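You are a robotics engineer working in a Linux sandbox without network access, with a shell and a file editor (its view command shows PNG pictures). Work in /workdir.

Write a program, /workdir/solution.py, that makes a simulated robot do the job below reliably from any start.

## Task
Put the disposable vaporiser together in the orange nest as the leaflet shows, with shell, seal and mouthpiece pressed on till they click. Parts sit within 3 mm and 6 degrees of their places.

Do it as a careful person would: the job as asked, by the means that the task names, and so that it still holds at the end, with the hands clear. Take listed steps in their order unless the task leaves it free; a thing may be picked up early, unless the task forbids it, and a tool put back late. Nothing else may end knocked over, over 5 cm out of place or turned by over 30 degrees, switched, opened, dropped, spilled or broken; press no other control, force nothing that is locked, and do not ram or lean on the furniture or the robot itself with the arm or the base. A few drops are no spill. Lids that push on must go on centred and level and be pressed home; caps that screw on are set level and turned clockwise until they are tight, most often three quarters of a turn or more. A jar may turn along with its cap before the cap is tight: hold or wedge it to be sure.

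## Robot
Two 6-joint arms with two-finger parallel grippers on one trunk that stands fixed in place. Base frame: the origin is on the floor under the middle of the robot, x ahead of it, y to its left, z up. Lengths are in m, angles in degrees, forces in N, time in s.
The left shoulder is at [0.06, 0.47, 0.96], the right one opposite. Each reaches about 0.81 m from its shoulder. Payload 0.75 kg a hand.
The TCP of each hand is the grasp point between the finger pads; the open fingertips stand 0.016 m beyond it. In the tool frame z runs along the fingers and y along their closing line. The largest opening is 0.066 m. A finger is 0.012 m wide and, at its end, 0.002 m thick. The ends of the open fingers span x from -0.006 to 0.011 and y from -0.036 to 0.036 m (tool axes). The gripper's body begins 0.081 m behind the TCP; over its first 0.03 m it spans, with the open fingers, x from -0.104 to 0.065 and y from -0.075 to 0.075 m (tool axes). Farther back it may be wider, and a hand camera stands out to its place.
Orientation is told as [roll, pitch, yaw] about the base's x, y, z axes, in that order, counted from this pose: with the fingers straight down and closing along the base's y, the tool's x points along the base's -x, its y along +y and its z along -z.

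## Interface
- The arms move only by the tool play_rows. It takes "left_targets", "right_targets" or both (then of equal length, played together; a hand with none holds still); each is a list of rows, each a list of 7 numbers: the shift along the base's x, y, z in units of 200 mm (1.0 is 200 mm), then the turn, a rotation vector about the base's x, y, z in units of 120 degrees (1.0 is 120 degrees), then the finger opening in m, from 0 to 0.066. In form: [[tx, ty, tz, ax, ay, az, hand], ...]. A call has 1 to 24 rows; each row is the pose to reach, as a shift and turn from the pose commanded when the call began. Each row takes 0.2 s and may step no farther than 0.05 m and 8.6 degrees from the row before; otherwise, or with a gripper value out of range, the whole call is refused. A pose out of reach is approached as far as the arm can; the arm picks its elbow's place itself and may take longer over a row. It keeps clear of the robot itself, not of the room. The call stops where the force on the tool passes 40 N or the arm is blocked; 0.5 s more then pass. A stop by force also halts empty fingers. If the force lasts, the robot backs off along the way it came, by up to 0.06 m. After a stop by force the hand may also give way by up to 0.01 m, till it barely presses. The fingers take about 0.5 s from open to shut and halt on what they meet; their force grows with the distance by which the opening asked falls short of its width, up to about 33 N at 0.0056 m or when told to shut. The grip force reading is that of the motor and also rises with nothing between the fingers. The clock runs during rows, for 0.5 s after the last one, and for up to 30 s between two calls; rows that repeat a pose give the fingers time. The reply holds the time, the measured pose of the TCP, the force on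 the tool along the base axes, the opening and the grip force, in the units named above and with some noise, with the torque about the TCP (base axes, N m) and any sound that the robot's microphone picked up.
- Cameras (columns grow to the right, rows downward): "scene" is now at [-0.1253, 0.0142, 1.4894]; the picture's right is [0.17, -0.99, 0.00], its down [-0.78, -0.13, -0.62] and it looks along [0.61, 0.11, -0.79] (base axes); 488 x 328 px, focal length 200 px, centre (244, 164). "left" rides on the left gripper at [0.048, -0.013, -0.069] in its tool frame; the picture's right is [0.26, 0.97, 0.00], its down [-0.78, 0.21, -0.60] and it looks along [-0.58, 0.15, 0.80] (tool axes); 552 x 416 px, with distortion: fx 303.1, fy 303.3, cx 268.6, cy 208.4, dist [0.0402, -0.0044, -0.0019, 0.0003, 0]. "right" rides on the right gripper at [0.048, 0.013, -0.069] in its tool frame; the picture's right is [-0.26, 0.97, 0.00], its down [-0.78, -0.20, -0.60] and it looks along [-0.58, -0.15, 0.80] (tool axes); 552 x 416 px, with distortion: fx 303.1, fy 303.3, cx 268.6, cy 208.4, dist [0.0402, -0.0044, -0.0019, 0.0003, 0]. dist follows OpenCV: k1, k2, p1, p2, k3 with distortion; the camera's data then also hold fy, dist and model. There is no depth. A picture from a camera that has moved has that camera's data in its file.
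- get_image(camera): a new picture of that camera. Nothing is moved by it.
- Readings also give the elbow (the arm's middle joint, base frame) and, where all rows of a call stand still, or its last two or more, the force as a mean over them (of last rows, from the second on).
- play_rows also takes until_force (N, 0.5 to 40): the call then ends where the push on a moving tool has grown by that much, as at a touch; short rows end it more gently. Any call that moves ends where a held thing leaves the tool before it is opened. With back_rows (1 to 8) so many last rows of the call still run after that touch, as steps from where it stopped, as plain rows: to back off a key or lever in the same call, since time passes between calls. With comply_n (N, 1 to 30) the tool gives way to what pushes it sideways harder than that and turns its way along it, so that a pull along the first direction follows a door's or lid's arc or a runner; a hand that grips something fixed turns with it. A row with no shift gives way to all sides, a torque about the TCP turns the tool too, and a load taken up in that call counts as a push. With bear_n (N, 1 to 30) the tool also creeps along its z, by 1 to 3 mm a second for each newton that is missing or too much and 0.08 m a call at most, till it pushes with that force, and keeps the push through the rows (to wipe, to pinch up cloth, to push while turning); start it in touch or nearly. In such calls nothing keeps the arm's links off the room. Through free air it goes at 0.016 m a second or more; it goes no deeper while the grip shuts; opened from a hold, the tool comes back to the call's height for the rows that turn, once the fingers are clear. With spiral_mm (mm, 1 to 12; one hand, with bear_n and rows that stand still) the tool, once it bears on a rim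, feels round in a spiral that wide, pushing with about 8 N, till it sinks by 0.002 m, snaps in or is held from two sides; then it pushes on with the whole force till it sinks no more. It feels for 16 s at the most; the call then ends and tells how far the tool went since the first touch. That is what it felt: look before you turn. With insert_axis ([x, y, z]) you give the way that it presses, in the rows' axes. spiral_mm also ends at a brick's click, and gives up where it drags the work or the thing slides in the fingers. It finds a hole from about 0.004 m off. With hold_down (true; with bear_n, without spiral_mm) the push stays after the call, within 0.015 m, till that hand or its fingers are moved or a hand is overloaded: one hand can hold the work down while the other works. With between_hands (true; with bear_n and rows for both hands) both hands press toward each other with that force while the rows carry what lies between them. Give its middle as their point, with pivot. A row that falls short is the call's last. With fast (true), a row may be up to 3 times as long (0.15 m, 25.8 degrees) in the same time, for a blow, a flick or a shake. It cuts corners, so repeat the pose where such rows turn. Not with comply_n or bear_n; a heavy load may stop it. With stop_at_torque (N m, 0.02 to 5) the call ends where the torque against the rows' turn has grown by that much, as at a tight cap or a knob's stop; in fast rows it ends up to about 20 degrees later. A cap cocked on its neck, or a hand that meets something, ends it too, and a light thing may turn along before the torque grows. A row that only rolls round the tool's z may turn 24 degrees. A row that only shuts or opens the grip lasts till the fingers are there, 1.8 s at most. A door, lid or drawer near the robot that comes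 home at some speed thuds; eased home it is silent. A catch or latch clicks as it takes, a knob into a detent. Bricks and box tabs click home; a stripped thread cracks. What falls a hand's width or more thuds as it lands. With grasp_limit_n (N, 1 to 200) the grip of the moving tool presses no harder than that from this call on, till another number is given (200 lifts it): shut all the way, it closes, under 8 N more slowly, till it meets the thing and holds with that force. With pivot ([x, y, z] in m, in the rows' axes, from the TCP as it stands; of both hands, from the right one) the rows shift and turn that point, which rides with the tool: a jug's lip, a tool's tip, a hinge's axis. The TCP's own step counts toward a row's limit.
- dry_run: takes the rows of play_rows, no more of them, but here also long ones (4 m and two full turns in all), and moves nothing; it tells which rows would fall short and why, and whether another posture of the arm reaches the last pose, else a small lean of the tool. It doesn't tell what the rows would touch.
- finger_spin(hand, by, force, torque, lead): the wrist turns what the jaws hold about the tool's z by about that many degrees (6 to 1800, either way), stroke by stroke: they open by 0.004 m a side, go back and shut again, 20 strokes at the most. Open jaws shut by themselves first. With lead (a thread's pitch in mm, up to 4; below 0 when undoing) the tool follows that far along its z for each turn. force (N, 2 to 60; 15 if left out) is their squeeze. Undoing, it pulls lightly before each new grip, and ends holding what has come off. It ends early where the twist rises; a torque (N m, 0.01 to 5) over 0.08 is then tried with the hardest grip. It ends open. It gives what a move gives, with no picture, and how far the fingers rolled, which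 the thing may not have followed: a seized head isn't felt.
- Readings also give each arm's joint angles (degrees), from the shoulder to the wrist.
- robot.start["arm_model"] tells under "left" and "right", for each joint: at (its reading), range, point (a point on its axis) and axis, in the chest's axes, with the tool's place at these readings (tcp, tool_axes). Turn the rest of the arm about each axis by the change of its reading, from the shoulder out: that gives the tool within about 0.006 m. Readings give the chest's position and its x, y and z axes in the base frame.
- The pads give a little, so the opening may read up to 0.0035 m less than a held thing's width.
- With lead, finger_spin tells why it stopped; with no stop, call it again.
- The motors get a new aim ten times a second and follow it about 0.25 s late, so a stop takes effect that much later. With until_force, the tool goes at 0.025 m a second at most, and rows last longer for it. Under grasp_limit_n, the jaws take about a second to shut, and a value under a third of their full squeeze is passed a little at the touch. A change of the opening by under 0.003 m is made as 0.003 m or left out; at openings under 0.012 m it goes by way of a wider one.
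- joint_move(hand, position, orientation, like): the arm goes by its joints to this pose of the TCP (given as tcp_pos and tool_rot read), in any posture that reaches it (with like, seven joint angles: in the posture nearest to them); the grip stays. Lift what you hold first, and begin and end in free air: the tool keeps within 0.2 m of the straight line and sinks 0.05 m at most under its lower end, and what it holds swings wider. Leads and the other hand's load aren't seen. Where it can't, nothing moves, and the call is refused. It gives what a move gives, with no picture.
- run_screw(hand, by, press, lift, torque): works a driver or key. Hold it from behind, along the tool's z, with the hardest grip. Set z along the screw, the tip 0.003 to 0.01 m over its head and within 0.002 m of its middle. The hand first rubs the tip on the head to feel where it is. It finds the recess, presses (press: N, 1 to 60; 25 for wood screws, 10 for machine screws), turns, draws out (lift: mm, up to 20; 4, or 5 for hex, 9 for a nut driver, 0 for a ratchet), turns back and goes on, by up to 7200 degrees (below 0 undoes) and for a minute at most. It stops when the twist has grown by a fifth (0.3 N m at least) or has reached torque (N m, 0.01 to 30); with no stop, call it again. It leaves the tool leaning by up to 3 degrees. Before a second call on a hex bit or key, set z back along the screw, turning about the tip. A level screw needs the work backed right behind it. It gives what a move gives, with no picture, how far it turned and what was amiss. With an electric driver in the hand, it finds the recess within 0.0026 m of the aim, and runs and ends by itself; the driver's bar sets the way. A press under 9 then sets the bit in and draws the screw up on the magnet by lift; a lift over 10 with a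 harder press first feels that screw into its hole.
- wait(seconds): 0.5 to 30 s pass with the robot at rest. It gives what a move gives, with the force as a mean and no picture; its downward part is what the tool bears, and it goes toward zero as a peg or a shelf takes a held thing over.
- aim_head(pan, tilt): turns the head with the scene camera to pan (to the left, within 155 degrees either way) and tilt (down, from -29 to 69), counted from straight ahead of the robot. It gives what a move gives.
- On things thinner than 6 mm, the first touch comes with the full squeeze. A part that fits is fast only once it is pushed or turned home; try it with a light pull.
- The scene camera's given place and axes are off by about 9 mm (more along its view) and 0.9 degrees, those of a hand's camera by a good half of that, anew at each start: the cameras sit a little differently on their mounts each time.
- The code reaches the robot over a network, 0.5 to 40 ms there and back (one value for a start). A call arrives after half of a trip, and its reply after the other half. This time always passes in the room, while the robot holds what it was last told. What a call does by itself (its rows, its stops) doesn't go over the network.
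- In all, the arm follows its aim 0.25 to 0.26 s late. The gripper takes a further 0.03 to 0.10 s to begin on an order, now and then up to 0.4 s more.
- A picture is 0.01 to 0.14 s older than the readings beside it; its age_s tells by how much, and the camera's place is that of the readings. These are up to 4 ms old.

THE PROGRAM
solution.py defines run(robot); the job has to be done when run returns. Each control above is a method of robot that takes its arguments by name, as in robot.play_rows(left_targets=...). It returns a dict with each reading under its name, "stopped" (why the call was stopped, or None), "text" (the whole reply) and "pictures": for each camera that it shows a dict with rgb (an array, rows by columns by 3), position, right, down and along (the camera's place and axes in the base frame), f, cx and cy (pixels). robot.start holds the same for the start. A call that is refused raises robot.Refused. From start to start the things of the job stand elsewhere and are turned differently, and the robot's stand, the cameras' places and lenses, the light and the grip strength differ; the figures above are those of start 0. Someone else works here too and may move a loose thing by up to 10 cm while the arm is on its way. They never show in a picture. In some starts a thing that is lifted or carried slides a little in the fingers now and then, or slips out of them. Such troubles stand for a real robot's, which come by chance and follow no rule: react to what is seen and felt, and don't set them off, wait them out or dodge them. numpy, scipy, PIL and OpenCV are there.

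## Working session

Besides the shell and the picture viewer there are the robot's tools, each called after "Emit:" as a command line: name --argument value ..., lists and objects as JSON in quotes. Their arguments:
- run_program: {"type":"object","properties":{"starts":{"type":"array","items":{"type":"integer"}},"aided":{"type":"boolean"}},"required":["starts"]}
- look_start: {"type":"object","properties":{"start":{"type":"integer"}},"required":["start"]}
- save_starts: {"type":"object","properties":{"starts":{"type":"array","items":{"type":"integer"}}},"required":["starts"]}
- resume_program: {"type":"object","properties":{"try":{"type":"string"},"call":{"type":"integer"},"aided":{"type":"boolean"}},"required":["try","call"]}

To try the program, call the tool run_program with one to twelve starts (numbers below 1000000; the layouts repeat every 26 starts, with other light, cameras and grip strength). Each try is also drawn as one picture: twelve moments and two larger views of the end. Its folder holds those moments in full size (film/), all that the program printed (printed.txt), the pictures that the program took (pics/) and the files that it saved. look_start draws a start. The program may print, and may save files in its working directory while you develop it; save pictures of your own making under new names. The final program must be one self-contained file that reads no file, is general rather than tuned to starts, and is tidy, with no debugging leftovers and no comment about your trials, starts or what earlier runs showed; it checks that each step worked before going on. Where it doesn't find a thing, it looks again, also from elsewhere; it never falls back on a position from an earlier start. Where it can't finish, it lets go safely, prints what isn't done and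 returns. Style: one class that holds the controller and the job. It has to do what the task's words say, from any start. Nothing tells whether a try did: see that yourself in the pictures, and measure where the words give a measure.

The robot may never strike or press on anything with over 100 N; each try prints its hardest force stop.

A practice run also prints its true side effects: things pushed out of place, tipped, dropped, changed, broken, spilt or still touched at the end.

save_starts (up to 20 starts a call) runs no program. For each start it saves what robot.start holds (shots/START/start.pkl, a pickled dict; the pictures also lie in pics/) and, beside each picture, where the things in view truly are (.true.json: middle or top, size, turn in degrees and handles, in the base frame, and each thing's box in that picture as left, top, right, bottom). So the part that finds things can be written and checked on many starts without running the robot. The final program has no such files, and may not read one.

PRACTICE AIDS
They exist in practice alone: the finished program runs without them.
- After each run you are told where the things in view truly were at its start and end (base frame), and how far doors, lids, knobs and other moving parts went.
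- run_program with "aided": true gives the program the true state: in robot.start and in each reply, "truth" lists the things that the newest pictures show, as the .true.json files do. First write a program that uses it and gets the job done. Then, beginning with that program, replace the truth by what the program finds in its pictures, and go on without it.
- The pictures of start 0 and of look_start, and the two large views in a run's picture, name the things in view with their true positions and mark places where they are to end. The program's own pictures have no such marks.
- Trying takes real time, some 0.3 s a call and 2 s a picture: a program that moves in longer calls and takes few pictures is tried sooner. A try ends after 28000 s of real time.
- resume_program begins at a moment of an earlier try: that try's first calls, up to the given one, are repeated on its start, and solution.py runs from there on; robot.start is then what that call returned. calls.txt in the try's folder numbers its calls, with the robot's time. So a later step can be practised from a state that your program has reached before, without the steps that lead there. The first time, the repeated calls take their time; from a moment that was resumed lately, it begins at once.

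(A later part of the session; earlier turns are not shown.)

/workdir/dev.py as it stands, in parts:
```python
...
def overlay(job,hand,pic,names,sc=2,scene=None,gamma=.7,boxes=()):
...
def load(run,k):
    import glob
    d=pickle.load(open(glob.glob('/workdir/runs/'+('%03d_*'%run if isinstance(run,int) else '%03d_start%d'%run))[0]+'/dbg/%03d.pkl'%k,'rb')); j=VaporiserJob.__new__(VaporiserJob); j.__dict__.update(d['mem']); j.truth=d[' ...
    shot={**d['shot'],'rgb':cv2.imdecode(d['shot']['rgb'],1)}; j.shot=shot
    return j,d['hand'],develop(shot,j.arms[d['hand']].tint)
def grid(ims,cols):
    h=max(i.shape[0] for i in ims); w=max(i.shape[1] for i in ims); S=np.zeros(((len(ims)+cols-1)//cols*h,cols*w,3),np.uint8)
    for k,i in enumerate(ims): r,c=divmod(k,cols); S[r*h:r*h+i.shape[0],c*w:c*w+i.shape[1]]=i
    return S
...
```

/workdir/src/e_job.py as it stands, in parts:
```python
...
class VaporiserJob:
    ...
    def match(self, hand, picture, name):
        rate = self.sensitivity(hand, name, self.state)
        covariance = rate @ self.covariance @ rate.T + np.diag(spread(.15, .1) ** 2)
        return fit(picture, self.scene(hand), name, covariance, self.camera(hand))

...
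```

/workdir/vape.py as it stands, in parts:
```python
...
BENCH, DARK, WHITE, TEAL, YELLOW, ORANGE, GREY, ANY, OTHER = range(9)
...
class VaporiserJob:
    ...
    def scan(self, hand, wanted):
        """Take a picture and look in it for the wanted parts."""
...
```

Emit:
run_program --starts '[9,21,0,7,10,25]' --aided true

```text
start 9: the program ran to its end; ended at 666 s after 313 calls; force stops 0; side effects: none; picture: runs/022_start9/film.png
truly, at the start (base frame, m): end cap middle [0.362, 0.008, 0.768], turned -152.0 degrees; filled core middle [0.42, 0.21, 0.806], turned -90.0 degrees; teal shell middle [0.391, -0.162, 0.772], turned 63.0 degrees; top seal middle [0.35, 0.108, 0.771], turned 146.0 degrees; mouthpiece middle [0.369, -0.069, 0.771], turned -136.0 degrees; emergency stop middle [0.533, -0.225, 0.843], slid to -0.0 (shut 0.0, open 0.009); counter zero key middle [0.54, -0.148, 0.825], slid to -0.0 (shut 0.0, open 0.005); belt stop key middle [0.54, -0.085, 0.825], slid to -0.0 (shut 0.0, open 0.005); belt start key middle [0.54, -0.022, 0.825], slid to -0.0 (shut 0.0, open 0.005); reject bin middle [0.61, 0.15, 0.802], turned -90.0 degrees; belt speed dial middle [0.648, -0.098, 0.825], turned to 70.0 degrees (shut 0.0, open 140.0); bench lamp switch middle [0.648, -0.174, 0.825], turned to 90.0 degrees (shut 0.0, open 90.0); main switch of the belt middle [0.648, -0.022, 0.825], turned to 90.0 degrees (shut 0.0, open 90.0); top right parts cabinet drawer middle [0.725, 0.324, 0.929], slid to 0.0 (shut 0.0, open 0.125); call lamp switch middle [0.648, -0.25, 0.825], turned to 0.0 degrees (shut 0.0, open 90.0); middle right parts cabinet drawer middle [0.725, 0.324, 0.858], slid to 0.0 (shut 0.0, open 0.125)
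truly, at the end (base frame, m): end cap middle [0.43, 0.08, 0.774], turned 90.0 degrees; teal shell middle [0.43, 0.08, 0.811], turned 90.0 degrees; mouthpiece middle [0.43, 0.08, 0.868], turned 90.0 degrees; test key middle [0.519, -0.397, 0.81], slid to -0.0 (shut 0.0, open 0.005); tester power switch middle [0.573, -0.397, 0.81], turned to 90.0 degrees (shut 0.0, open 90.0); emergency stop middle [0.533, -0.225, 0.843], slid to -0.0 (shut 0.0, open 0.009); top third parts cabinet drawer middle [0.725, 0.421, 0.929], slid to 0.0 (shut 0.0, open 0.125); call lamp switch middle [0.648, -0.25, 0.825], turned to 0.0 degrees (shut 0.0, open 90.0); top right parts cabinet drawer middle [0.725, 0.324, 0.929], slid to 0.0 (shut 0.0, open 0.125)
truly, parts that move: emergency stop slides from 0 (shut) to 9 (open) mm: -0 at the start, -0 to -0 on the way, -0 at the end; counter zero key slides from 0 (shut) to 5 (open) mm: -0 at the start, -0 to -0 on the way, -0 at the end; belt stop key slides from 0 (shut) to 5 (open) mm: -0 at the start, -0 to -0 on the way, -0 at the end; belt start key slides from 0 (shut) to 5 (open) mm: -0 at the start, -0 to -0 on the way, -0 at the end; belt speed dial turns from 0 (shut) to 140 (open) degrees: 70 at the start, 70 to 70 on the way, 70 at the end; bench lamp switch turns from 0 (shut) to 90 (open) degrees: 90 at the start, 90 to 90 on the way, 90 at the end; main switch of the belt turns from 0 (shut) to 90 (open) degrees: 90 at the start, 90 to 90 on the way, 90 at the end; top right parts cabinet drawer slides from 0 (shut) to 125 (open) mm: 0 at the start, 0 to 0 on the way, 0 at the end
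The vaporiser is put together.

start 21: the program ran to its end; ended at 741 s after 350 calls; force stops 0; side effects: none; picture: runs/022_start21/film.png
truly, at the start (base frame, m): end cap middle [0.531, 0.045, 0.768], turned 18.0 degrees; filled core middle [0.52, 0.26, 0.806], turned -90.0 degrees; teal shell middle [0.572, 0.265, 0.772], turned 24.0 degrees; top seal middle [0.438, -0.103, 0.771], turned 15.0 degrees; mouthpiece middle [0.432, -0.041, 0.771], turned -80.0 degrees; emergency stop middle [0.633, -0.175, 0.843], slid to -0.0 (shut 0.0, open 0.009); counter zero key middle [0.64, -0.098, 0.825], slid to -0.0 (shut 0.0, open 0.005); belt stop key middle [0.64, -0.035, 0.825], slid to -0.0 (shut 0.0, open 0.005); belt start key middle [0.64, 0.028, 0.825], slid to -0.0 (shut 0.0, open 0.005); test key middle [0.619, -0.347, 0.81], slid to -0.0 (shut 0.0, open 0.005); bench lamp switch middle [0.748, -0.124, 0.825], turned to 90.0 degrees (shut 0.0, open 90.0); belt speed dial middle [0.748, -0.048, 0.825], turned to 70.0 degrees (shut 0.0, open 140.0); tester power switch middle [0.673, -0.347, 0.81], turned to 90.0 degrees (shut 0.0, open 90.0); call lamp switch middle [0.748, -0.2, 0.825], turned to 0.0 degrees (shut 0.0, open 90.0)
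truly, at the end (base frame, m): end cap middle [0.53, 0.13, 0.774], turned 89.0 degrees; teal shell middle [0.53, 0.13, 0.811], turned 90.0 degrees; mouthpiece middle [0.53, 0.13, 0.868], turned 89.0 degrees; test key middle [0.619, -0.347, 0.81], slid to -0.0 (shut 0.0, open 0.005); tester power switch middle [0.673, -0.347, 0.81], turned to 90.0 degrees (shut 0.0, open 90.0)
truly, parts that move: emergency stop slides from 0 (shut) to 9 (open) mm: -0 at the start, -0 to -0 on the way, -0 at the end; counter zero key slides from 0 (shut) to 5 (open) mm: -0 at the start, -0 to -0 on the way, -0 at the end; belt stop key slides from 0 (shut) to 5 (open) mm: -0 at the start, -0 to -0 on the way, -0 at the end; belt start key slides from 0 (shut) to 5 (open) mm: -0 at the start, -0 to -0 on the way, -0 at the end; test key slides from 0 (shut) to 5 (open) mm: -0 at the start, -0 to -0 on the way, -0 at the end; bench lamp switch turns from 0 (shut) to 90 (open) degrees: 90 at the start, 90 to 90 on the way, 90 at the end; belt speed dial turns from 0 (shut) to 140 (open) degrees: 70 at the start, 70 to 70 on the way, 70 at the end; tester power switch turns from 0 (shut) to 90 (open) degrees: 90 at the start, 90 to 90 on the way, 90 at the end
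HITCH c240 pic71 the seal is not where it was
The vaporiser is put together.

start 0: the program ran to its end; ended at 600 s after 285 calls; force stops 0; side effects: none; picture: runs/022_start0/film.png
truly, at the start (base frame, m): end cap middle [0.358, 0.033, 0.768], turned -46.0 degrees; filled core middle [0.52, 0.26, 0.806], turned -90.0 degrees; teal shell middle [0.44, 0.055, 0.772], turned 126.0 degrees; top seal middle [0.426, 0.169, 0.771], turned 45.0 degrees; mouthpiece middle [0.544, -0.092, 0.771], turned -144.0 degrees; emergency stop middle [0.633, -0.175, 0.843], slid to -0.0 (shut 0.0, open 0.009); counter zero key middle [0.64, -0.098, 0.825], slid to -0.0 (shut 0.0, open 0.005); belt stop key middle [0.64, -0.035, 0.825], slid to -0.0 (shut 0.0, open 0.005); belt start key middle [0.64, 0.028, 0.825], slid to -0.0 (shut 0.0, open 0.005)
truly, at the end (base frame, m): end cap middle [0.53, 0.13, 0.774], turned -90.0 degrees; teal shell middle [0.53, 0.13, 0.811], turned 90.0 degrees; mouthpiece middle [0.53, 0.13, 0.868], turned 90.0 degrees; test key middle [0.619, -0.347, 0.81], slid to -0.0 (shut 0.0, open 0.005); tester power switch middle [0.673, -0.347, 0.81], turned to 90.0 degrees (shut 0.0, open 90.0)
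truly, parts that move: emergency stop slides from 0 (shut) to 9 (open) mm: -0 at the start, -0 to -0 on the way, -0 at the end; counter zero key slides from 0 (shut) to 5 (open) mm: -0 at the start, -0 to -0 on the way, -0 at the end; belt stop key slides from 0 (shut) to 5 (open) mm: -0 at the start, -0 to -0 on the way, -0 at the end; belt start key slides from 0 (shut) to 5 (open) mm: -0 at the start, -0 to -0 on the way, -0 at the end; test key slides from 0 (shut) to 5 (open) mm: -0 at the start, -0 to -0 on the way, -0 at the end; tester power switch turns from 0 (shut) to 90 (open) degrees: 90 at the start, 90 to 90 on the way, 90 at the end; main switch of the belt turns from 0 (shut) to 90 (open) degrees: 90 at the start, 90 to 90 on the way, 90 at the end; middle right parts cabinet drawer slides from 0 (shut) to 125 (open) mm: 0 at the start, 0 to 0 on the way, 0 at the end
The vaporiser is put together.

start 7: the program ran to its end; ended at 975 s after 539 calls; force stops 0; side effects: none; picture: runs/022_start7/film.png
truly, at the start (base frame, m): end cap middle [0.369, -0.076, 0.768], turned 161.0 degrees; filled core middle [0.47, 0.16, 0.806], turned -90.0 degrees; teal shell middle [0.458, -0.124, 0.772], turned 13.0 degrees; top seal middle [0.389, 0.14, 0.771], turned -16.0 degrees; mouthpiece middle [0.376, 0.08, 0.771], turned -130.0 degrees; belt start key middle [0.59, -0.072, 0.825], slid to -0.0 (shut 0.0, open 0.005); belt stop key middle [0.59, -0.135, 0.825], slid to -0.0 (shut 0.0, open 0.005); counter zero key middle [0.59, -0.198, 0.825], slid to -0.0 (shut 0.0, open 0.005); emergency stop middle [0.583, -0.275, 0.843], slid to -0.0 (shut 0.0, open 0.009); main switch of the belt middle [0.698, -0.072, 0.825], turned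 to 90.0 degrees (shut 0.0, open 90.0); belt speed dial middle [0.698, -0.148, 0.825], turned to 70.0 degrees (shut 0.0, open 140.0); bench lamp switch middle [0.698, -0.224, 0.825], turned to 90.0 degrees (shut 0.0, open 90.0); reject bin middle [0.66, 0.1, 0.802], turned -90.0 degrees; call lamp switch middle [0.698, -0.3, 0.825], turned to 0.0 degrees (shut 0.0, open 90.0); test key middle [0.569, -0.447, 0.81], slid to -0.0 (shut 0.0, open 0.005)
truly, at the end (base frame, m): end cap middle [0.48, 0.03, 0.774], turned 90.0 degrees; teal shell middle [0.48, 0.03, 0.811], turned 90.0 degrees; top seal middle [0.48, 0.03, 0.853], turned -90.0 degrees; mouthpiece middle [0.376, 0.08, 0.771], turned -130.0 degrees; test key middle [0.569, -0.447, 0.81], slid to -0.0 (shut 0.0, open 0.005); emergency stop middle [0.583, -0.275, 0.843], slid to -0.0 (shut 0.0, open 0.009); tester power switch middle [0.623, -0.447, 0.81], turned to 90.0 degrees (shut 0.0, open 90.0)
truly, parts that move: belt start key slides from 0 (shut) to 5 (open) mm: -0 at the start, -0 to -0 on the way, -0 at the end; belt stop key slides from 0 (shut) to 5 (open) mm: -0 at the start, -0 to -0 on the way, -0 at the end; counter zero key slides from 0 (shut) to 5 (open) mm: -0 at the start, -0 to -0 on the way, -0 at the end; emergency stop slides from 0 (shut) to 9 (open) mm: -0 at the start, -0 to -0 on the way, -0 at the end; main switch of the belt turns from 0 (shut) to 90 (open) degrees: 90 at the start, 90 to 90 on the way, 90 at the end; belt speed dial turns from 0 (shut) to 140 (open) degrees: 70 at the start, 70 to 70 on the way, 70 at the end; bench lamp switch turns from 0 (shut) to 90 (open) degrees: 90 at the start, 90 to 90 on the way, 90 at the end; call lamp switch turns from 0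 (shut) to 90 (open) degrees: 0 at the start, 0 to 0 on the way, 0 at the end
Stopped, as the seal could not be fitted ().
Not fitted: seal, mouthpiece.

start 10: the program ran to its end; ended at 787 s after 351 calls; force stops 0; side effects: none; picture: runs/022_start10/film.png
truly, at the start (base frame, m): end cap middle [0.237, 0.029, 0.768], turned 117.0 degrees; filled core middle [0.42, 0.11, 0.806], turned -90.0 degrees; teal shell middle [0.37, -0.074, 0.776], turned -94.0 degrees; top seal middle [0.329, -0.01, 0.771], turned -139.0 degrees; mouthpiece middle [0.474, -0.017, 0.772], turned 65.0 degrees; belt stop key middle [0.54, -0.185, 0.825], slid to -0.0 (shut 0.0, open 0.005); counter zero key middle [0.54, -0.248, 0.825], slid to -0.0 (shut 0.0, open 0.005); belt start key middle [0.54, -0.122, 0.825], slid to -0.0 (shut 0.0, open 0.005); emergency stop middle [0.533, -0.325, 0.843], slid to -0.0 (shut 0.0, open 0.009); belt speed dial middle [0.648, -0.198, 0.825], turned to 70.0 degrees (shut 0.0, open 140.0); main switch of the belt middle [0.648, -0.122, 0.825], turned to 90.0 degrees (shut 0.0, open 90.0); bench lamp switch middle [0.648, -0.274, 0.825], turned to 90.0 degrees (shut 0.0, open 90.0); call lamp switch middle [0.648, -0.35, 0.825], turned to 0.0 degrees (shut 0.0, open 90.0); reject bin middle [0.61, 0.05, 0.802], turned -90.0 degrees; tester power switch middle [0.573, -0.497, 0.81], turned to 90.0 degrees (shut 0.0, open 90.0)
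truly, at the end (base frame, m): teal shell middle [0.43, -0.02, 0.811], turned 90.0 degrees; top seal middle [0.43, -0.02, 0.853], turned 90.0 degrees; mouthpiece middle [0.474, -0.017, 0.772], turned 65.0 degrees; emergency stop middle [0.533, -0.325, 0.843], slid to -0.0 (shut 0.0, open 0.009); test key middle [0.519, -0.497, 0.81], slid to -0.0 (shut 0.0, open 0.005); tester power switch middle [0.573, -0.497, 0.81], turned to 90.0 degrees (shut 0.0, open 90.0); call lamp switch middle [0.648, -0.35, 0.825], turned to 0.0 degrees (shut 0.0, open 90.0); bench lamp switch middle [0.648, -0.274, 0.825], turned to 90.0 degrees (shut 0.0, open 90.0); top second parts cabinet drawer middle [0.725, 0.418, 0.929], slid to 0.0 (shut 0.0, open 0.125)
truly, parts that move: belt stop key slides from 0 (shut) to 5 (open) mm: -0 at the start, -0 to -0 on the way, -0 at the end; counter zero key slides from 0 (shut) to 5 (open) mm: -0 at the start, -0 to -0 on the way, -0 at the end; belt start key slides from 0 (shut) to 5 (open) mm: -0 at the start, -0 to -0 on the way, -0 at the end; emergency stop slides from 0 (shut) to 9 (open) mm: -0 at the start, -0 to -0 on the way, -0 at the end; belt speed dial turns from 0 (shut) to 140 (open) degrees: 70 at the start, 70 to 70 on the way, 70 at the end; main switch of the belt turns from 0 (shut) to 90 (open) degrees: 90 at the start, 90 to 90 on the way, 90 at the end; bench lamp switch turns from 0 (shut) to 90 (open) degrees: 90 at the start, 90 to 90 on the way, 90 at the end; call lamp switch turns from 0 (shut) to 90 (open) degrees: 0 at the start, 0 to 0 on the way, 0 at the end
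HITCH c98 pic33 the end cap is not where it was
HITCH c116 pic37 the end cap was missed
HITCH c128 pic41 the end cap was missed
HITCH c142 pic45 the end cap was missed
HITCH c154 pic49 the end cap was missed
Stopped, as no way was found to take the mouthpiece.
Not fitted: mouthpiece.

start 25: the program ran to its end; ended at 2398 s after 1283 calls; force stops 1, the hardest at 40 N; side effects: none; picture: runs/022_start25/film.png
truly, at the start (base frame, m): end cap middle [0.395, 0.059, 0.768], turned -20.0 degrees; filled core middle [0.47, 0.06, 0.806], turned -90.0 degrees; teal shell middle [0.418, -0.167, 0.772], turned -9.0 degrees; top seal middle [0.41, -0.001, 0.771], turned 100.0 degrees; mouthpiece middle [0.525, -0.232, 0.772], turned 107.0 degrees; emergency stop middle [0.583, -0.375, 0.843], slid to -0.0 (shut 0.0, open 0.009); counter zero key middle [0.59, -0.298, 0.825], slid to -0.0 (shut 0.0, open 0.005); belt stop key middle [0.59, -0.235, 0.825], slid to -0.0 (shut 0.0, open 0.005); bench lamp switch middle [0.698, -0.324, 0.825], turned to 90.0 degrees (shut 0.0, open 90.0); belt speed dial middle [0.698, -0.248, 0.825], turned to 70.0 degrees (shut 0.0, open 140.0); call lamp switch middle [0.698, -0.4, 0.825], turned to 0.0 degrees (shut 0.0, open 90.0); main switch of the belt middle [0.698, -0.172, 0.825], turned to 90.0 degrees (shut 0.0, open 90.0); tester power switch middle [0.623, -0.547, 0.81], turned to 90.0 degrees (shut 0.0, open 90.0)
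truly, at the end (base frame, m): end cap middle [0.481, -0.07, 0.778], turned -88.0 degrees; filled core middle [0.544, -0.046, 0.769], turned -134.0 degrees; teal shell middle [0.51, -0.082, 0.793], turned 82.0 degrees; top seal middle [0.41, -0.001, 0.771], turned 100.0 degrees; mouthpiece middle [0.525, -0.232, 0.772], turned 107.0 degrees; emergency stop middle [0.583, -0.375, 0.843], slid to -0.0 (shut 0.0, open 0.009); test key middle [0.569, -0.547, 0.81], slid to -0.0 (shut 0.0, open 0.005); tester power switch middle [0.623, -0.547, 0.81], turned to 90.0 degrees (shut 0.0, open 90.0); call lamp switch middle [0.698, -0.4, 0.825], turned to 0.0 degrees (shut 0.0, open 90.0)
truly, parts that move: emergency stop slides from 0 (shut) to 9 (open) mm: -0 at the start, -0 to -0 on the way, -0 at the end; counter zero key slides from 0 (shut) to 5 (open) mm: -0 at the start, -0 to -0 on the way, -0 at the end; belt stop key slides from 0 (shut) to 5 (open) mm: -0 at the start, -0 to -0 on the way, -0 at the end; bench lamp switch turns from 0 (shut) to 90 (open) degrees: 90 at the start, 90 to 90 on the way, 90 at the end; belt speed dial turns from 0 (shut) to 140 (open) degrees: 70 at the start, 70 to 70 on the way, 70 at the end; call lamp switch turns from 0 (shut) to 90 (open) degrees: 0 at the start, 0 to 0 on the way, 0 at the end; main switch of the belt turns from 0 (shut) to 90 (open) degrees: 90 at the start, 90 to 90 on the way, 90 at the end; tester power switch turns from 0 (shut) to 90 (open) degrees: 90 at the start, 90 to 90 on the way, 90 at the end
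HITCH c73 pic25 the end cap is not where it was
HITCH c106 pic35 the end cap was missed
HITCH c145 pic45 the end cap was missed
HITCH c159 pic49 the end cap was missed
  [c238 play_rows] stops so far: 1, the hardest at 40 N / stopped in row 8 (right hand): the force on the tool passed its limit at 40 N (the readings 
HITCH c238 pic73 the right arm was stopped
HITCH c331 pic91 the shell does not go in
HITCH c400 pic109 the shell does not go in
HITCH c479 pic127 the shell does not go in
HITCH c554 pic145 the shell does not go in
HITCH c629 pic163 the shell does not go in
HITCH c716 pic181 the shell does not go in
HITCH c796 pic199 the shell does not go in
HITCH c876 pic217 the shell does not go in
HITCH c959 pic235 the shell does not go in
HITCH c1044 pic253 the shell does not go in
HITCH c1126 pic271 the shell does not go in
Stopped, as no way was found to take the shell.
Not fitted: shell, seal, mouthpiece.
```

```bash
cd /workdir
cat > lg.sh <<'E'
#!/bin/bash
# lg.sh run start from to [all]
f=$(printf "/workdir/runs/%03d_start%d/log.txt" $1 $2)
awk -v a=${3:-0} -v b=${4:-99999} -v all=${5:-0} '{if(match($0,/[ \[]c[0-9]+ /)){c=substr($0,RSTART+2,RLENGTH-3)+0} if(c>=a&&c<=b){ if(all==2|| (!($0~/ (fixture|fingers) +ok/) && (all==1||!($0~/glide/)))) print}}' $f | sed -E 's/ +/ /g; s/\[ /[/g; s/ \]/]/g; s/-0\. /0 /g; s/([0-9])\. /\1 /g' | cut -c1-200
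E
chmod +x lg.sh; ./lg.sh 22 7 | grep -E "^[A-Z]|heard|grasp" | sed -n '18,60p' | cut -c1-110; echo; ./lg.sh 22 10 0 135 | head -60
```

```text
TAKE core c117 t271 pic38 None at [-9.7 130.2 45.8] tilt1
 grasp left lean19 w32 q[43 33 89 -21 46 53.]
INSERT core c129 t295 pic42 left at [-10 130.1 75.9] tilt1
LET_GO core c139 t311 pic44 left at [0.2 0 51.9] tilt0
LOCATE core c141 t315 pic44 None at [0 0 52.] tilt0
CK shell call 144 clock 325
LOCATE shell c144 t325 pic45 None at [-21.9 -154 12.4] tilt90
SEARCH c144 t325 pic45 
TAKE shell c149 t342 pic46 None at [-21.6 -153.5 12.5] tilt90
 grasp right lean30 w40 q[27 43 85 40 52 -101.]
INSERT shell c161 t367 pic50 right at [-20 -152.5 43.6] tilt90
LET_GO shell c176 t394 pic53 right at [0.1 0.1 52.9] tilt0
LOCATE shell c178 t398 pic53 None at [0 0 51.5] tilt0
PRESS shell c182 t410 pic54 None at [-0.2 0.3 52.8] tilt0
 [c197 play_rows] heard: snap
LOCATE shell c199 t445 pic56 None at [0 0.6 53.] tilt0
CK seal call 201 clock 448
LOCATE seal c201 t448 pic57 None at [-91 110 10.6] tilt0
SEARCH c201 t448 pic57 
TAKE seal c203 t452 pic58 None at [-90.8 109.6 11.] tilt1
 grasp left lean19 w35 q[53 45 77 -19 72 -48.]
PUT_DOWN seal c213 t470 pic62 left at [-92.2 109.8 42.8] tilt4
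LET_GO seal c216 t478 pic63 left at [-149.2 239.6 15.] tilt0
LOCATE seal c218 t481 pic63 None at [-150 240 10.5] tilt0
SEARCH c218 t481 pic63 
TAKE seal c220 t482 pic64 None at [-146.6 240.9 10.8] tilt0
 grasp left lean20 w35 q[36 31 104 0 65 3.]
PUT_DOWN seal c231 t499 pic68 left at [-147.7 238.9 43.1] tilt4
LET_GO seal c234 t503 pic69 left at [-149.5 239.3 12.9] tilt0
LOCATE seal c236 t506 pic69 None at [-150 240 10.5] tilt0
SEARCH c236 t506 pic69 
TAKE seal c238 t508 pic70 None at [-147.8 240.4 10.8] tilt0
 grasp left lean20 w35 q[36 31 105 0 65 3.]
PUT_DOWN seal c248 t524 pic74 left at [-148.2 239.2 43.4] tilt4
LET_GO seal c251 t528 pic75 left at [-150.5 240.3 13.3] tilt0
LOCATE seal c253 t531 pic75 None at [-150 240 10.5] tilt0
SEARCH c253 t531 pic75 
TAKE seal c255 t533 pic76 None at [-148.9 241.6 10.8] tilt0
 grasp left lean20 w35 q[36 31 105 0 65 3.]
PUT_DOWN seal c265 t549 pic80 left at [-149.7 240.4 41.5] tilt3
LET_GO seal c268 t554 pic81 left at [-150.6 239.6 12.4] tilt0
LOCATE seal c270 t557 pic81 None at [-150 240 10.5] tilt0
SEARCH c270 t557 pic81 

SEARCH c55 t132 pic18 
 pic21 c61 l mouthpiece ok n60 q0.89 m0.62 s1.0 [0.9 0.7 -1.6 1.9 1.5 0.] ERR [-0.7 1.3 0.7] y1 t0
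 pic21 c61 l seal ok n90 q1.00 m0.80 s1.2 [-0.5 -0.3 -0.6 -0.1 0.2 0.2] ERR [-0.6 0.1 -0.3] y0 t0
 pic22 c63 l end cap ok n34 q0.66 m0.50 s0.8 [0.9 0.1 0.3 0.2 0.1 -0.] ERR [-0.4 1 -0.1] y2 t0
 pic23 c67 r shell ok n210 q0.96 m0.79 s2.1 [0.1 0.3 -1.3 -6.9 -1.8 -1.3] ERR [1.1 0.4 -2.3] y-2 t1
CK mouthpiece_aside call 67 clock 163
LOCATE mouthpiece c67 t163 pic23 None at [43.4 4.3 12.6] tilt114
SEARCH c67 t163 pic23 
 pic28 c85 l mouthpiece ok n43 q0.65 m0.23 s4.4 [17 5.1 -0.7 -0.2 0.4 -1.6] ERR [-263.7 116.9 -0.9] y26 t-1
CK endcap call 85 clock 215
LOCATE end cap c85 t215 pic28 None at [-193.4 49.9 7.9] tilt0
SEARCH c85 t215 pic28 
 pic32 c95 r end cap ok n39 q0.90 m0.57 s1.2 [-0.2 0.2 0.1 0.6 0.8 -1.8] ERR [-1.2 0.7 -0.] y6 t0
TAKE end cap c95 t235 pic32 None at [-194.2 49.7 8.] tilt0
 grasp right lean20 w20 q[65 42 84 23 45 106.]
 pic33 c98 r end cap BAD n73 q0.01 m0.08 s1.9 [1.6 -0.6 -0.3 0.1 -0.2 1.2] || n41 q0.25 m0.17 s4.1 [-19.2 -7.7 -0.3 3 -10.6 30.7] ERR [-35.2 52.7 -0.] y6 t0
HITCH c98 pic33 the end cap is not where it was
LOCATE end cap c98 t246 pic33 None at [-194.2 49.7 8.] tilt0
SEARCH c98 t246 pic33 
 pic34 c103 l end cap ok n56 q0.98 m0.76 s1.2 [-1.2 0.5 -0.3 0 0.4 -0.5] ERR [-0.3 0.2 0.2] y-0 t0
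TAKE end cap c103 t261 pic34 None at [-152.3 -11.8 8.2] tilt0
 grasp right lean10 w20 q[62 38 89 9 47 -62.]
 pic35 c109 r fixture BAD n17 q0.40 m0.51 s0.3 [0 0 -0.2 0 0 -0.]
 pic35 c109 r end cap ok n113 q0.74 m0.45 s1.5 [0.2 0.2 0.2 0.6 -0.3 0.3] || n113 q0.73 m0.45 s1.3 [0.2 0.2 0.2 0.7 -0.5 0.4] ERR [-0.4 0.3 0.2] y-1 t0
 pic36 c111 r end cap ok n113 q0.71 m0.38 s2.4 [0.6 0 0.1 -0.3 0.3 -0.6] || n113 q0.65 m0.39 s2.4 [0.6 -0.2 0.6 -1.2 1 -1.1] ERR [-0.5 0.3 0.2] y-0 t0
 pic37 c113 r end cap ok n116 q0.67 m0.33 s1.2 [0.4 -0.1 -0.1 0 0.1 -0.1] || n124 q0.68 m0.33 s0.4 [0.2 -0.1 -0.3 0.2 1.5 -1.2] ERR [-0.6 0.2 0.2] y-0 t0
HITCH c116 pic37 the end cap was missed
LOCATE end cap c116 t294 pic37 None at [-152.6 -11.8 8.2] tilt0
SEARCH c116 t294 pic37 
 pic38 c118 r end cap ok n105 q0.83 m0.51 s1.8 [-0.1 0.1 -0.5 -0.1 0.8 0.2] ERR [-0.1 0.7 0.1] y-1 t0
TAKE end cap c118 t297 pic38 None at [-153.1 -12.3 8.1] tilt0
 grasp right lean10 w20 q[62 38 89 9 48 -62.]
 pic39 c121 r end cap ok n110 q0.84 m0.44 s1.7 [0.3 0.3 -0.2 0.7 0.2 -0.2] || n113 q0.80 m0.45 s2.0 [0.4 0.4 -0.5 1.1 0.6 -0.7] ERR [-0.3 0.8 0.2] y-0 t1
 pic40 c123 r end cap ok n117 q0.85 m0.41 s2.1 [-0.3 -0.1 -0.6 0.1 0.2 0.5] || n116 q0.79 m0.42 s1.6 [-0.3 0 -0.7 0.2 0.3 0.8] ERR [-0.1 0.6 0.2] y-0 t1
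 pic41 c125 r end cap ok n122 q0.64 m0.32 s1.9 [0.3 -0.1 -0.1 0.3 0.4 0.3] || n122 q0.70 m0.33 s0.7 [0.5 -0.2 0.1 0.3 1.3 -1.6] ERR [-0.2 0.6 0.3] y-0 t1
HITCH c128 pic41 the end cap was missed
LOCATE end cap c128 t318 pic41 None at [-153.2 -12.4 8.3] tilt1
SEARCH c128 t318 pic41 
 pic42 c130 r end cap ok n102 q0.94 m0.53 s1.4 [0 0.1 -0.3 -0.1 0.6 0.1] ERR [0.2 0.4 0.1] y-0 t0
TAKE end cap c130 t322 pic42 None at [-153.8 -12.6 8.1] tilt0
 grasp right lean10 w20 q[62 38 89 9 48 -62.]
 pic43 c133 r fixture BAD n18 q0.45 m0.52 s0.6 [-0.1 0.5 -0.1 -0.1 0 -0.1]
 pic43 c133 r end cap ok n110 q0.86 m0.46 s2.0 [0.4 0.4 -0.2 0.8 0.1 -0.3] || n114 q0.86 m0.46 s1.8 [0.3 0.4 -0.3 1 0.2 -0.4] ERR [0 0.5 0.1] y-0 t1
 pic44 c135 r end cap ok n118 q0.81 m0.40 s1.1 [-0.1 0 -0.2 0 0.4 -0.1] || n116 q0.79 m0.42 s2.1 [-0.3 -0.1 0.1 -0.2 0.3 1.3] ERR [0.1 0.4 0.2] y0 t1
```

```bash
cd /workdir && export OMP_NUM_THREADS=1 OPENBLAS_NUM_THREADS=1 && ./lg.sh 22 10 109 170 1 | grep -vE "pic[0-9]+ c" | cut -c1-100 | head -48; cat > raw.py <<'E'
from dev import *
a=sys.argv[1].split(':'); run=(int(a[0]),int(a[1])); ims=[]; sc=float(sys.argv[3]) if len(sys.argv)>3 else .72
for k in sys.argv[2].split(','):
    j,h,p=load(run,int(k)); im=overlay(j,h,p,list(j.holder) if len(sys.argv)>4 else [],sc=sc); cv2.putText(im,k+h[0],(4,16),0,.6,(0,255,255),2); ims.append(im)
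cv2.imwrite('v/a.png',grid(ims,min(len(ims),int(1200/(552*sc)))))
E
python raw.py 22:10 21,24,25,26,27,28
```

```text
 glide c110 miss[0.4 -0.5 -0.3 0.1 0 0.1] F[-2 -4 2.]
 glide c112 miss[0 -0.9 -0.1 0 -0.1 0.3] F[1 1 1.]
 glide c116 miss[0.7 0.3 0.9 0.2 -0.2 0.2] F[3 6 -3.]
HITCH c116 pic37 the end cap was missed
LOCATE end cap c116 t294 pic37 None at [-152.6 -11.8 8.2] tilt0
SEARCH c116 t294 pic37 
TAKE end cap c118 t297 pic38 None at [-153.1 -12.3 8.1] tilt0
 grasp right lean10 w20 q[62 38 89 9 48 -62.]
 glide c122 miss[-0.2 -0.8 -1 -0.3 0.3 -0.] F[-3 -5 1.]
 glide c124 miss[-0.5 -0.8 -0.5 -0.3 -0.2 0.1] F[-3 -5 2.]
 glide c128 miss[1.2 0.8 1.9 0.5 -0.2 -0.1] F[4 7 -4.]
HITCH c128 pic41 the end cap was missed
LOCATE end cap c128 t318 pic41 None at [-153.2 -12.4 8.3] tilt1
SEARCH c128 t318 pic41 
TAKE end cap c130 t322 pic42 None at [-153.8 -12.6 8.1] tilt0
 grasp right lean10 w20 q[62 38 89 9 48 -62.]
 glide c134 miss[0.1 -1.4 -0.9 -0.2 -0.1 0.2] F[-3 -5 1.]
 glide c136 miss[-0.3 -1.3 -0.7 0 0.2 0.3] F[-3 -5 2.]
 glide c138 miss[0.3 0.4 0.9 0.2 -0.2 0.3] F[1 2 -3.]
 glide c139 miss[-0.6 -0.4 0.4 0.2 -0.1 -0.] F[0 2 2.]
 glide c142 miss[0.1 -0.4 0.6 0 -0.2 -0.2] F[2 5 -3.]
HITCH c142 pic45 the end cap was missed
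LOCATE end cap c142 t345 pic45 None at [-154.1 -12.6 8.2] tilt1
SEARCH c142 t345 pic45 
TAKE end cap c144 t348 pic46 None at [-154.4 -13.2 8.] tilt0
 grasp right lean10 w20 q[62 38 89 9 47 -62.]
 glide c148 miss[0 -0.8 0.2 0.1 0 -0.2] F[-2 -4 2.]
 glide c150 miss[-0.5 0.1 -0.9 0.1 -0.2 0.] F[-3 -6 0.]
 glide c154 miss[0.7 1 2.2 0.3 -0.3 0.] F[2 4 -3.]
HITCH c154 pic49 the end cap was missed
LOCATE end cap c154 t370 pic49 None at [-154.5 -13.3 8.3] tilt1
SEARCH c154 t370 pic49 
TAKE end cap c156 t374 pic50 None at [-154.1 -13.1 8.] tilt0
 grasp right lean10 w20 q[62 38 89 9 48 -62.]
 glide c160 miss[-0.7 -1.6 -1.1 -0.4 0.1 0.1] F[-1 -4 2.]
 glide c162 miss[-0.2 -1.1 -0.3 0 0.2 -0.] F[-2 -5 2.]
 glide c165 miss[-0.7 -0.3 -0.2 0 0.2 0.2] F[-1 -1 -4.]
INSERT end cap c166 t395 pic54 right at [-156.2 -11.8 36.7] tilt2
 glide c169 miss[0.8 0.5 0.7 0.2 -0.3 0.1] F[-3 -3 2.]
```

View /workdir/v/a.png

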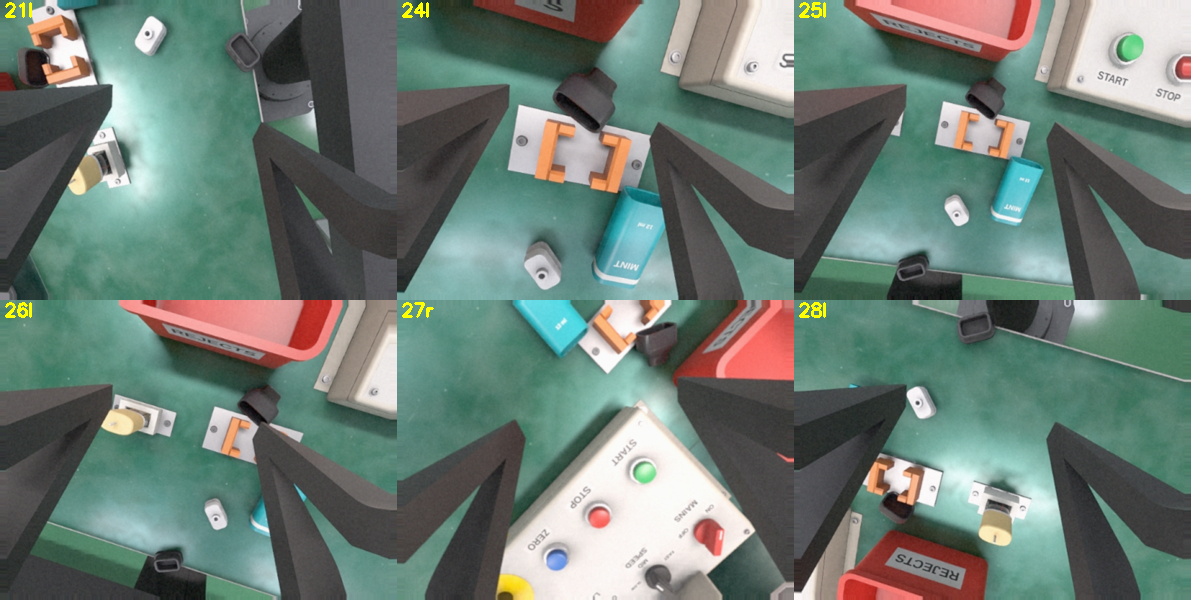

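```bash
cd /workdir && export OMP_NUM_THREADS=1 OPENBLAS_NUM_THREADS=1 && cat > t13.py <<'E'
from dev import *
import vape
F=vape.fit
def fit2(p,sc,n,c,cam):
    f=F(p,sc,n,c,cam)
    if n not in('fixture','fingers'):
        W=cam@sc[n][1]; print('   fit',n,np.round(W[:3,3]*1e3),'yaw%.0f'%np.degrees(np.arctan2(W[1,0],W[0,0])),'n%d q%.2f m%.2f s%.1f'%(f.points,f.quality,f.merit,f.surprise))
    return f
vape.fit=fit2
B=VaporiserJob.blobs
def blobs(s,h,p,m,a,b):
    r=B(s,h,p,m,a,b); print(' blobs',[np.round(x[:2]*1e3).tolist() for x in r]); ims.append(cv2.resize(np.uint8(np.dstack([m*255,p.match[DARK]*255,p.rgb[...,1]])),None,fx=.72,fy=.72)); return r
VaporiserJob.blobs=blobs; ims=[]
a=sys.argv[1].split(':')
for k in sys.argv[2].split(','):
    j,h,p=load((int(a[0]),int(a[1])),int(k)); j.snap=lambda h:p; print(k); j.holder.pop(sys.argv[3],None); j.scan(h,[sys.argv[3]])
cv2.imwrite('v/a.png',grid(ims,3))
E
python t13.py 22:10 24,25,28 mouthpiece
```

```text
24
 blobs [[61.0, 43.0], [67.0, -102.0], [89.0, 41.0]]
   fit end cap [67. 37.  8.] yaw90 n78 q0.14 m0.13 s1.0
   fit mouthpiece [57. 35. 11.] yaw-90 n132 q0.25 m0.31 s2.1
   fit end cap [64. 36.  8.] yaw45 n83 q0.10 m0.12 s2.9
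   fit mouthpiece [63. 36. 11.] yaw150 n116 q0.10 m0.10 s3.1
25
 blobs [[61.0, 45.0], [-217.0, 23.0], [66.0, -145.0]]
   fit end cap [67. 34.  8.] yaw90 n59 q0.14 m0.20 s0.3
   fit mouthpiece [58. 32. 11.] yaw-90 n71 q0.16 m0.23 s0.8
   fit mouthpiece [63. 33. 11.] yaw150 n73 q0.21 m0.14 s2.3
   fit mouthpiece [72. 35. 11.] yaw90 n70 q0.29 m0.16 s2.6
28
 blobs [[55.0, 51.0], [-214.0, 99.0], [115.0, 62.0], [-257.0, 230.0]]
   fit end cap [60. 36.  8.] yaw90 n52 q0.42 m0.16 s1.6
   fit mouthpiece [61. 36. 11.] yaw90 n54 q0.30 m0.17 s1.5
   fit mouthpiece [45. 33. 11.] yaw-90 n59 q0.20 m0.21 s1.2
   fit mouthpiece [57. 35. 11.] yaw135 n56 q0.13 m0.13 s0.8
   fit mouthpiece [-214.   97.   11.] yaw15 n34 q0.26 m0.15 s0.5
   fit mouthpiece [-214.   97.   11.] yaw165 n31 q0.39 m0.16 s1.5
   fit mouthpiece [-213.   95.   11.] yaw120 n36 q0.23 m0.10 s3.1
   fit mouthpiece [-219.  105.   11.] yaw-90 n38 q0.68 m0.23 s2.3
   fit mouthpiece [-220.  102.   11.] yaw-91 n43 q0.65 m0.23 s4.4
```

View /workdir/v/a.png

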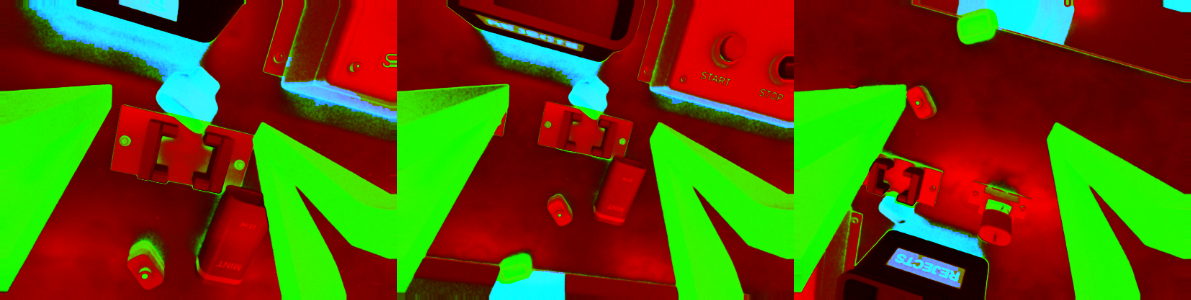

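```bash
cd /workdir && export OMP_NUM_THREADS=1 OPENBLAS_NUM_THREADS=1 && ./lg.sh 22 25 160 262 1 | sed -E 's/\|\| n[^E]*//' | cut -c1-130 | head -90
```

```text
 pic50 c161 r end cap ok n99 q0.99 m0.61 s2.3 [0.1 0.2 -0.8 0.3 -0.7 -0.1] ERR [-0.2 -0.5 0.3] y0 t0
TAKE end cap c161 t401 pic50 None at [-80.2 -1.5 8.3] tilt0
 grasp right lean10 w20 q[49 41 83 2 46 -7.]
 pic51 c164 r end cap ok n113 q0.84 m0.55 s2.5 [0.1 0.2 -0.7 0.7 0.5 0.2] ERR [-0.3 -0.6 0.6] y1 t1
 glide c165 miss[0.1 0.4 -2.6 0 -0.1 0.1] F[-5 -5 2.]
 pic52 c166 r end cap ok n129 q0.74 m0.54 s1.9 [0 0.2 -0.6 0.3 0.1 0.2] ERR [-0.5 -0.8 1.] y1 t1
 glide c167 miss[-0.5 -0.4 -2.6 0.1 0.1 0.2] F[-5 -5 2.]
 pic53 c168 r end cap ok n122 q0.67 m0.51 s0.6 [0 0 -0.1 0.1 0 -0.1] ERR [-0.5 -0.9 1.1] y1 t1
 glide c169 miss[0.1 -1 -0.9 -0.1 0.1 0.3] F[1 -1 -4.]
 glide c171 miss[-0.7 -0.5 -0.7 -0.1 0.2 0.1] F[-2 -1 -4.]
 pic54 c172 r end cap ok n85 q0.82 m0.46 s1.5 [0.2 0.9 0.7 -1 -0.3 -0.2] ERR [0.1 0.3 0.8] y-0 t-1
INSERT end cap c172 t427 pic54 right at [-79.9 -1.7 38.8] tilt0
 pic55 c174 r end cap ok n78 q0.77 m0.34 s1.1 [0 0.1 0.1 0.4 -0.1 0.1] ERR [-0.2 0 0.6] y0 t-1
 glide c175 miss[-0.3 -0.1 -0.1 -0.1 -0.2 -0.1] F[1 2 2.]
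 pic56 c176 r end cap ok n78 q0.55 m0.30 s0.9 [0 0 0.2 0.2 -0.1 -0.1] ERR [-0.2 -0.1 0.9] y-0 t-1
 glide c177 miss[0.2 0.1 -0.3 -0.2 -0.3 0.] F[2 2 3.]
 glide c178 miss[0.1 0.3 2.9 0 -0.3 0.] F[1 1 9.]
LET_GO end cap c178 t437 pic56 right at [0.2 0.3 14.9] tilt0
 glide c180 miss[0.8 1.2 1.2 0.2 0.1 0.1] F[6 6 -3.]
LOCATE end cap c180 t440 pic56 None at [0 0 14.] tilt0
 pic57 c182 r end cap ok n83 q0.71 m0.41 s1.3 [0.4 0 0 0 0.7 -0.] ERR [-0.3 -0.1 -0.2] y0 t1
CK core call 182 clock 445
LOCATE core c182 t445 pic57 None at [-10 130 46.] tilt0
 pic58 c185 r core ok n148 q0.90 m0.69 s2.3 [-0.2 0.1 -0.1 -1.5 0.7 -0.3] ERR [0 -0.2 -0.] y-0 t1
TAKE core c185 t455 pic58 None at [-10 129.8 46.] tilt1
 grasp right lean30 w18 q[47 61 39 23 57 -48.]
 pic59 c189 r core ok n202 q0.97 m0.81 s3.0 [0.1 0.3 -0.2 0.8 1 1.2] ERR [-0.2 -0.2 0.1] y0 t1
 glide c190 miss[-2.1 -2.2 -0.8 -0.2 0.1 0.2] F[-9 -9 -1.]
 pic60 c191 r core ok n207 q0.94 m0.69 s1.3 [0 0.2 -0.3 0.2 0.2 0.2] ERR [-0.2 -0.3 0.3] y0 t1
 glide c192 miss[-0.4 -1.9 -2.9 -0.1 0 0.2] F[-9 -10 0.]
 pic61 c193 r core ok n215 q0.93 m0.65 s1.5 [-0.1 0.3 -0.2 0.3 0 0.2] ERR [-0.1 -0.3 0.5] y0 t1
 glide c194 miss[-0.6 -1.7 -4 -0.2 0 0.2] F[-6 -7 2.]
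 glide c196 miss[-0.9 -1.1 0.6 0.1 -0.2 0.] F[-1 -1 -3.]
 pic62 c197 r core ok n226 q0.87 m0.55 s2.0 [0.2 0.3 1 -1.8 0.3 -0.1] ERR [-0.3 0.5 -0.] y0 t-0
INSERT core c197 t477 pic62 right at [-11.3 129.5 77.] tilt1
 pic63 c199 r core ok n199 q0.86 m0.53 s1.7 [-0.1 -0.1 0.1 -0.6 0.1 -0.2] ERR [-0.2 1 0.4] y0 t-1
 glide c200 miss[0.6 0.1 -0.3 -0.1 -0.5 0.3] F[-4 -3 1.]
 pic64 c201 r core ok n196 q0.84 m0.52 s0.8 [-0.1 0 0 -0.2 0.1 -0.2] ERR [-0.3 0 -0.3] y0 t-1
 glide c202 miss[-1.3 0 -1 0.2 -0.1 0.4] F[-3 -2 3.]
 glide c203 miss[-0.7 1 2 0.4 -0.1 0.2] F[-1 -2 4.]
LET_GO core c203 t488 pic64 right at [-0.7 1.2 52.] tilt0
 glide c205 miss[-1.7 0 1.1 0 -0.2 -0.] F[7 4 -3.]
LOCATE core c205 t491 pic64 None at [0 0 52.] tilt0
 pic65 c208 r core ok n154 q0.84 m0.57 s3.5 [0.1 -0.1 -1.1 -2 0.1 0.4] ERR [0.1 0.3 0.] y-0 t2
CK shell call 208 clock 501
LOCATE shell c208 t501 pic65 None at [-62.2 -97.4 12.4] tilt90
SEARCH c208 t501 pic65 
 pic66 c211 r shell ok n242 q1.00 m0.89 s0.8 [0 0.1 -0.6 -0.1 0.1 0.] ERR [0.3 0.5 0.5] y-1 t-0
TAKE shell c211 t509 pic66 None at [-61.7 -96.5 12.5] tilt90
 grasp right lean50 w40 q[21 33 121 96 40 -142.]
 pic67 c215 r core ok n77 q0.83 m0.61 s2.3 [0.6 -1 0.7 -0.1 0.1 0.] ERR [0.4 0.4 -0.8] y0 t0
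 pic67 c215 r shell ok n215 q0.99 m0.69 s1.4 [-0.1 0.5 -0.6 0 0 -0.] ERR [0.6 0.2 0.8] y-1 t-0
 glide c216 miss[-0.2 -0.1 -1.5 -0.1 0.4 0.2] F[-4 -2 3.]
 pic68 c217 r core ok n98 q0.90 m0.63 s2.7 [-0.2 0.2 -0.9 0.4 -0.1 -0.6] ERR [0.5 0 -0.8] y0 t0
 pic68 c217 r shell ok n255 q0.74 m0.56 s1.1 [0 -0.2 0.3 0.1 0 0.1] ERR [0.8 0.6 0.6] y-0 t-0
 glide c218 miss[0.3 0.7 -2.4 -0.1 0.2 0.1] F[-5 -2 3.]
 pic69 c219 r core ok n98 q0.90 m0.65 s1.5 [-0.1 0.2 0.3 0.1 -0.1 -0.3] ERR [0.6 0 -0.7] y0 t1
 pic69 c219 r shell ok n230 q0.60 m0.34 s2.2 [-0.1 -0.5 0 0.4 -0.1 -0.1] ERR [0.8 0.5 0.3] y-0 t-0
 glide c220 miss[1.7 1.3 -2.1 -0.1 -0.3 0.1] F[3 1 -4.]
 glide c221 miss[0.3 0.8 -1 -0.3 -0.1 0.3] F[4 2 -4.]
 glide c222 miss[1 0.8 -0.7 -0.2 -0.4 0.] F[-2 0 2.]
 glide c224 miss[0.2 0.6 -0.8 -0.2 0.1 0.1] F[4 2 -4.]
 pic70 c225 r core ok n61 q0.97 m0.69 s1.4 [0.1 -0.2 0.3 -0.1 0.2 0.2] ERR [0.6 0 -0.8] y0 t0
 pic70 c225 r shell ok n209 q0.79 m0.50 s2.8 [-0.6 -1.2 0.5 2.1 -1.1 -0.6] ERR [1.7 1.3 -1.5] y-1 t-3
INSERT shell c225 t538 pic70 right at [-60.3 -95.7 40.5] tilt87
 pic71 c228 r core ok n79 q0.80 m0.51 s1.0 [0.3 -0.2 -0.1 -0.1 0.1 0.1] ERR [0.5 -0.2 -0.8] y0 t0
 pic71 c228 r shell ok n271 q0.83 m0.57 s0.8 [0.1 0.1 0.1 0.2 0.2 0.] ERR [1.4 0.4 -0.1] y1 t-2
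 glide c229 miss[-0.3 -0.1 -2.4 -0.2 0.3 -0.] F[2 4 1.]
 pic72 c230 r core ok n71 q0.49 m0.38 s1.7 [0.3 0.1 0.3 0 -0.1 -0.1] ERR [0.5 -0.3 -0.8] y0 t0
 pic72 c230 r shell ok n287 q0.87 m0.56 s0.5 [0.1 0 0 0.1 0.1 -0.] ERR [1.6 0.9 0.3] y-0 t-3
 glide c231 miss[-0.7 -1.4 -0.5 0.1 0.2 -0.1] F[5 8 -0.]
 glide c232 miss[-1.5 -1.6 -1.8 -0.3 0.2 -0.1] F[-5 -6 -1.]
 glide c233 miss[-2.3 -1 -2 -0.2 0.2 -0.2] F[-2 -4 -0.]
 glide c234 miss[-1.5 -0.4 -1.7 -0.2 0.2 0.3] F[-2 -3 -2.]
 glide c235 miss[-1.3 0.6 0.1 0.1 -0.2 0.1] F[-4 -6 3.]
 glide c236 miss[13.6 3 44.3 2 -4.1 0.8] F[-1 -3 28.]
 pic73 c237 r core BAD n61 q0.02 m0.06 s1.0 [0.2 0.1 -0.1 0 -0.1 0.] ERR [-16.5 -2.3 -1.8] y0 t-23
 pic73 c237 r shell BAD n237 q0.38 m0.45 s6.4 [0.4 0.8 0.9 1.1 0.2 -0.2] ERR [-1.8 0.8 -2.3] y-0 t-7
 [c238 play_rows] stops so far: 1, the hardest at 40 N / stopped in row 8 (right hand): the force on the tool passed its limit at 
HITCH c238 pic73 the right arm was stopped
 glide c239 miss[1 1.9 13.1 1 -0.6 -0.1] F[-1 -1 -4.]
INSERT shell c240 t566 pic73 right at [16.1 8.1 149.3] tilt6
 pic74 c242 r core BAD n76 q0.11 m0.07 s1.0 [-0.1 0.2 0 0.1 0 -0.] ERR [-18.6 -0.3 -0.8] y0 t-25
 pic74 c242 r shell ok n172 q0.29 m0.27 s4.5 [-0.3 -0.6 -0.8 -0.3 0.9 -0.4] ERR [-5.5 2.6 -1.] y1 t-6
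 glide c243 miss[-0.6 0.8 -1.2 0 0.4 0.1] F[0 0 2.]
 pic75 c244 r core BAD n60 q0.07 m0.05 s0.4 [0 0.1 0.1 0.1 0 0.] ERR [-18.6 -0.3 -0.8] y0 t-25
 pic75 c244 r shell ok n177 q0.68 m0.53 s0.8 [-0.1 0.1 0 -0.2 -0.2 -0.] ERR [-4.9 2.8 -0.9] y1 t-9
 glide c245 miss[-1.2 0 -3 -0.1 0.5 0.1] F[4 6 -1.]
 glide c246 miss[-0.7 -0.5 -1 0.1 0.2 -0.1] F[0 0 -3.]
 glide c247 miss[-0.4 -0.3 -3 -0.1 0.5 -0.1] F[-5 -6 0.]
```

```bash
cd /workdir && export OMP_NUM_THREADS=1 OPENBLAS_NUM_THREADS=1 && python raw.py 22:25 69,70,72,73 1.08 o
```

```text
(no output)
```

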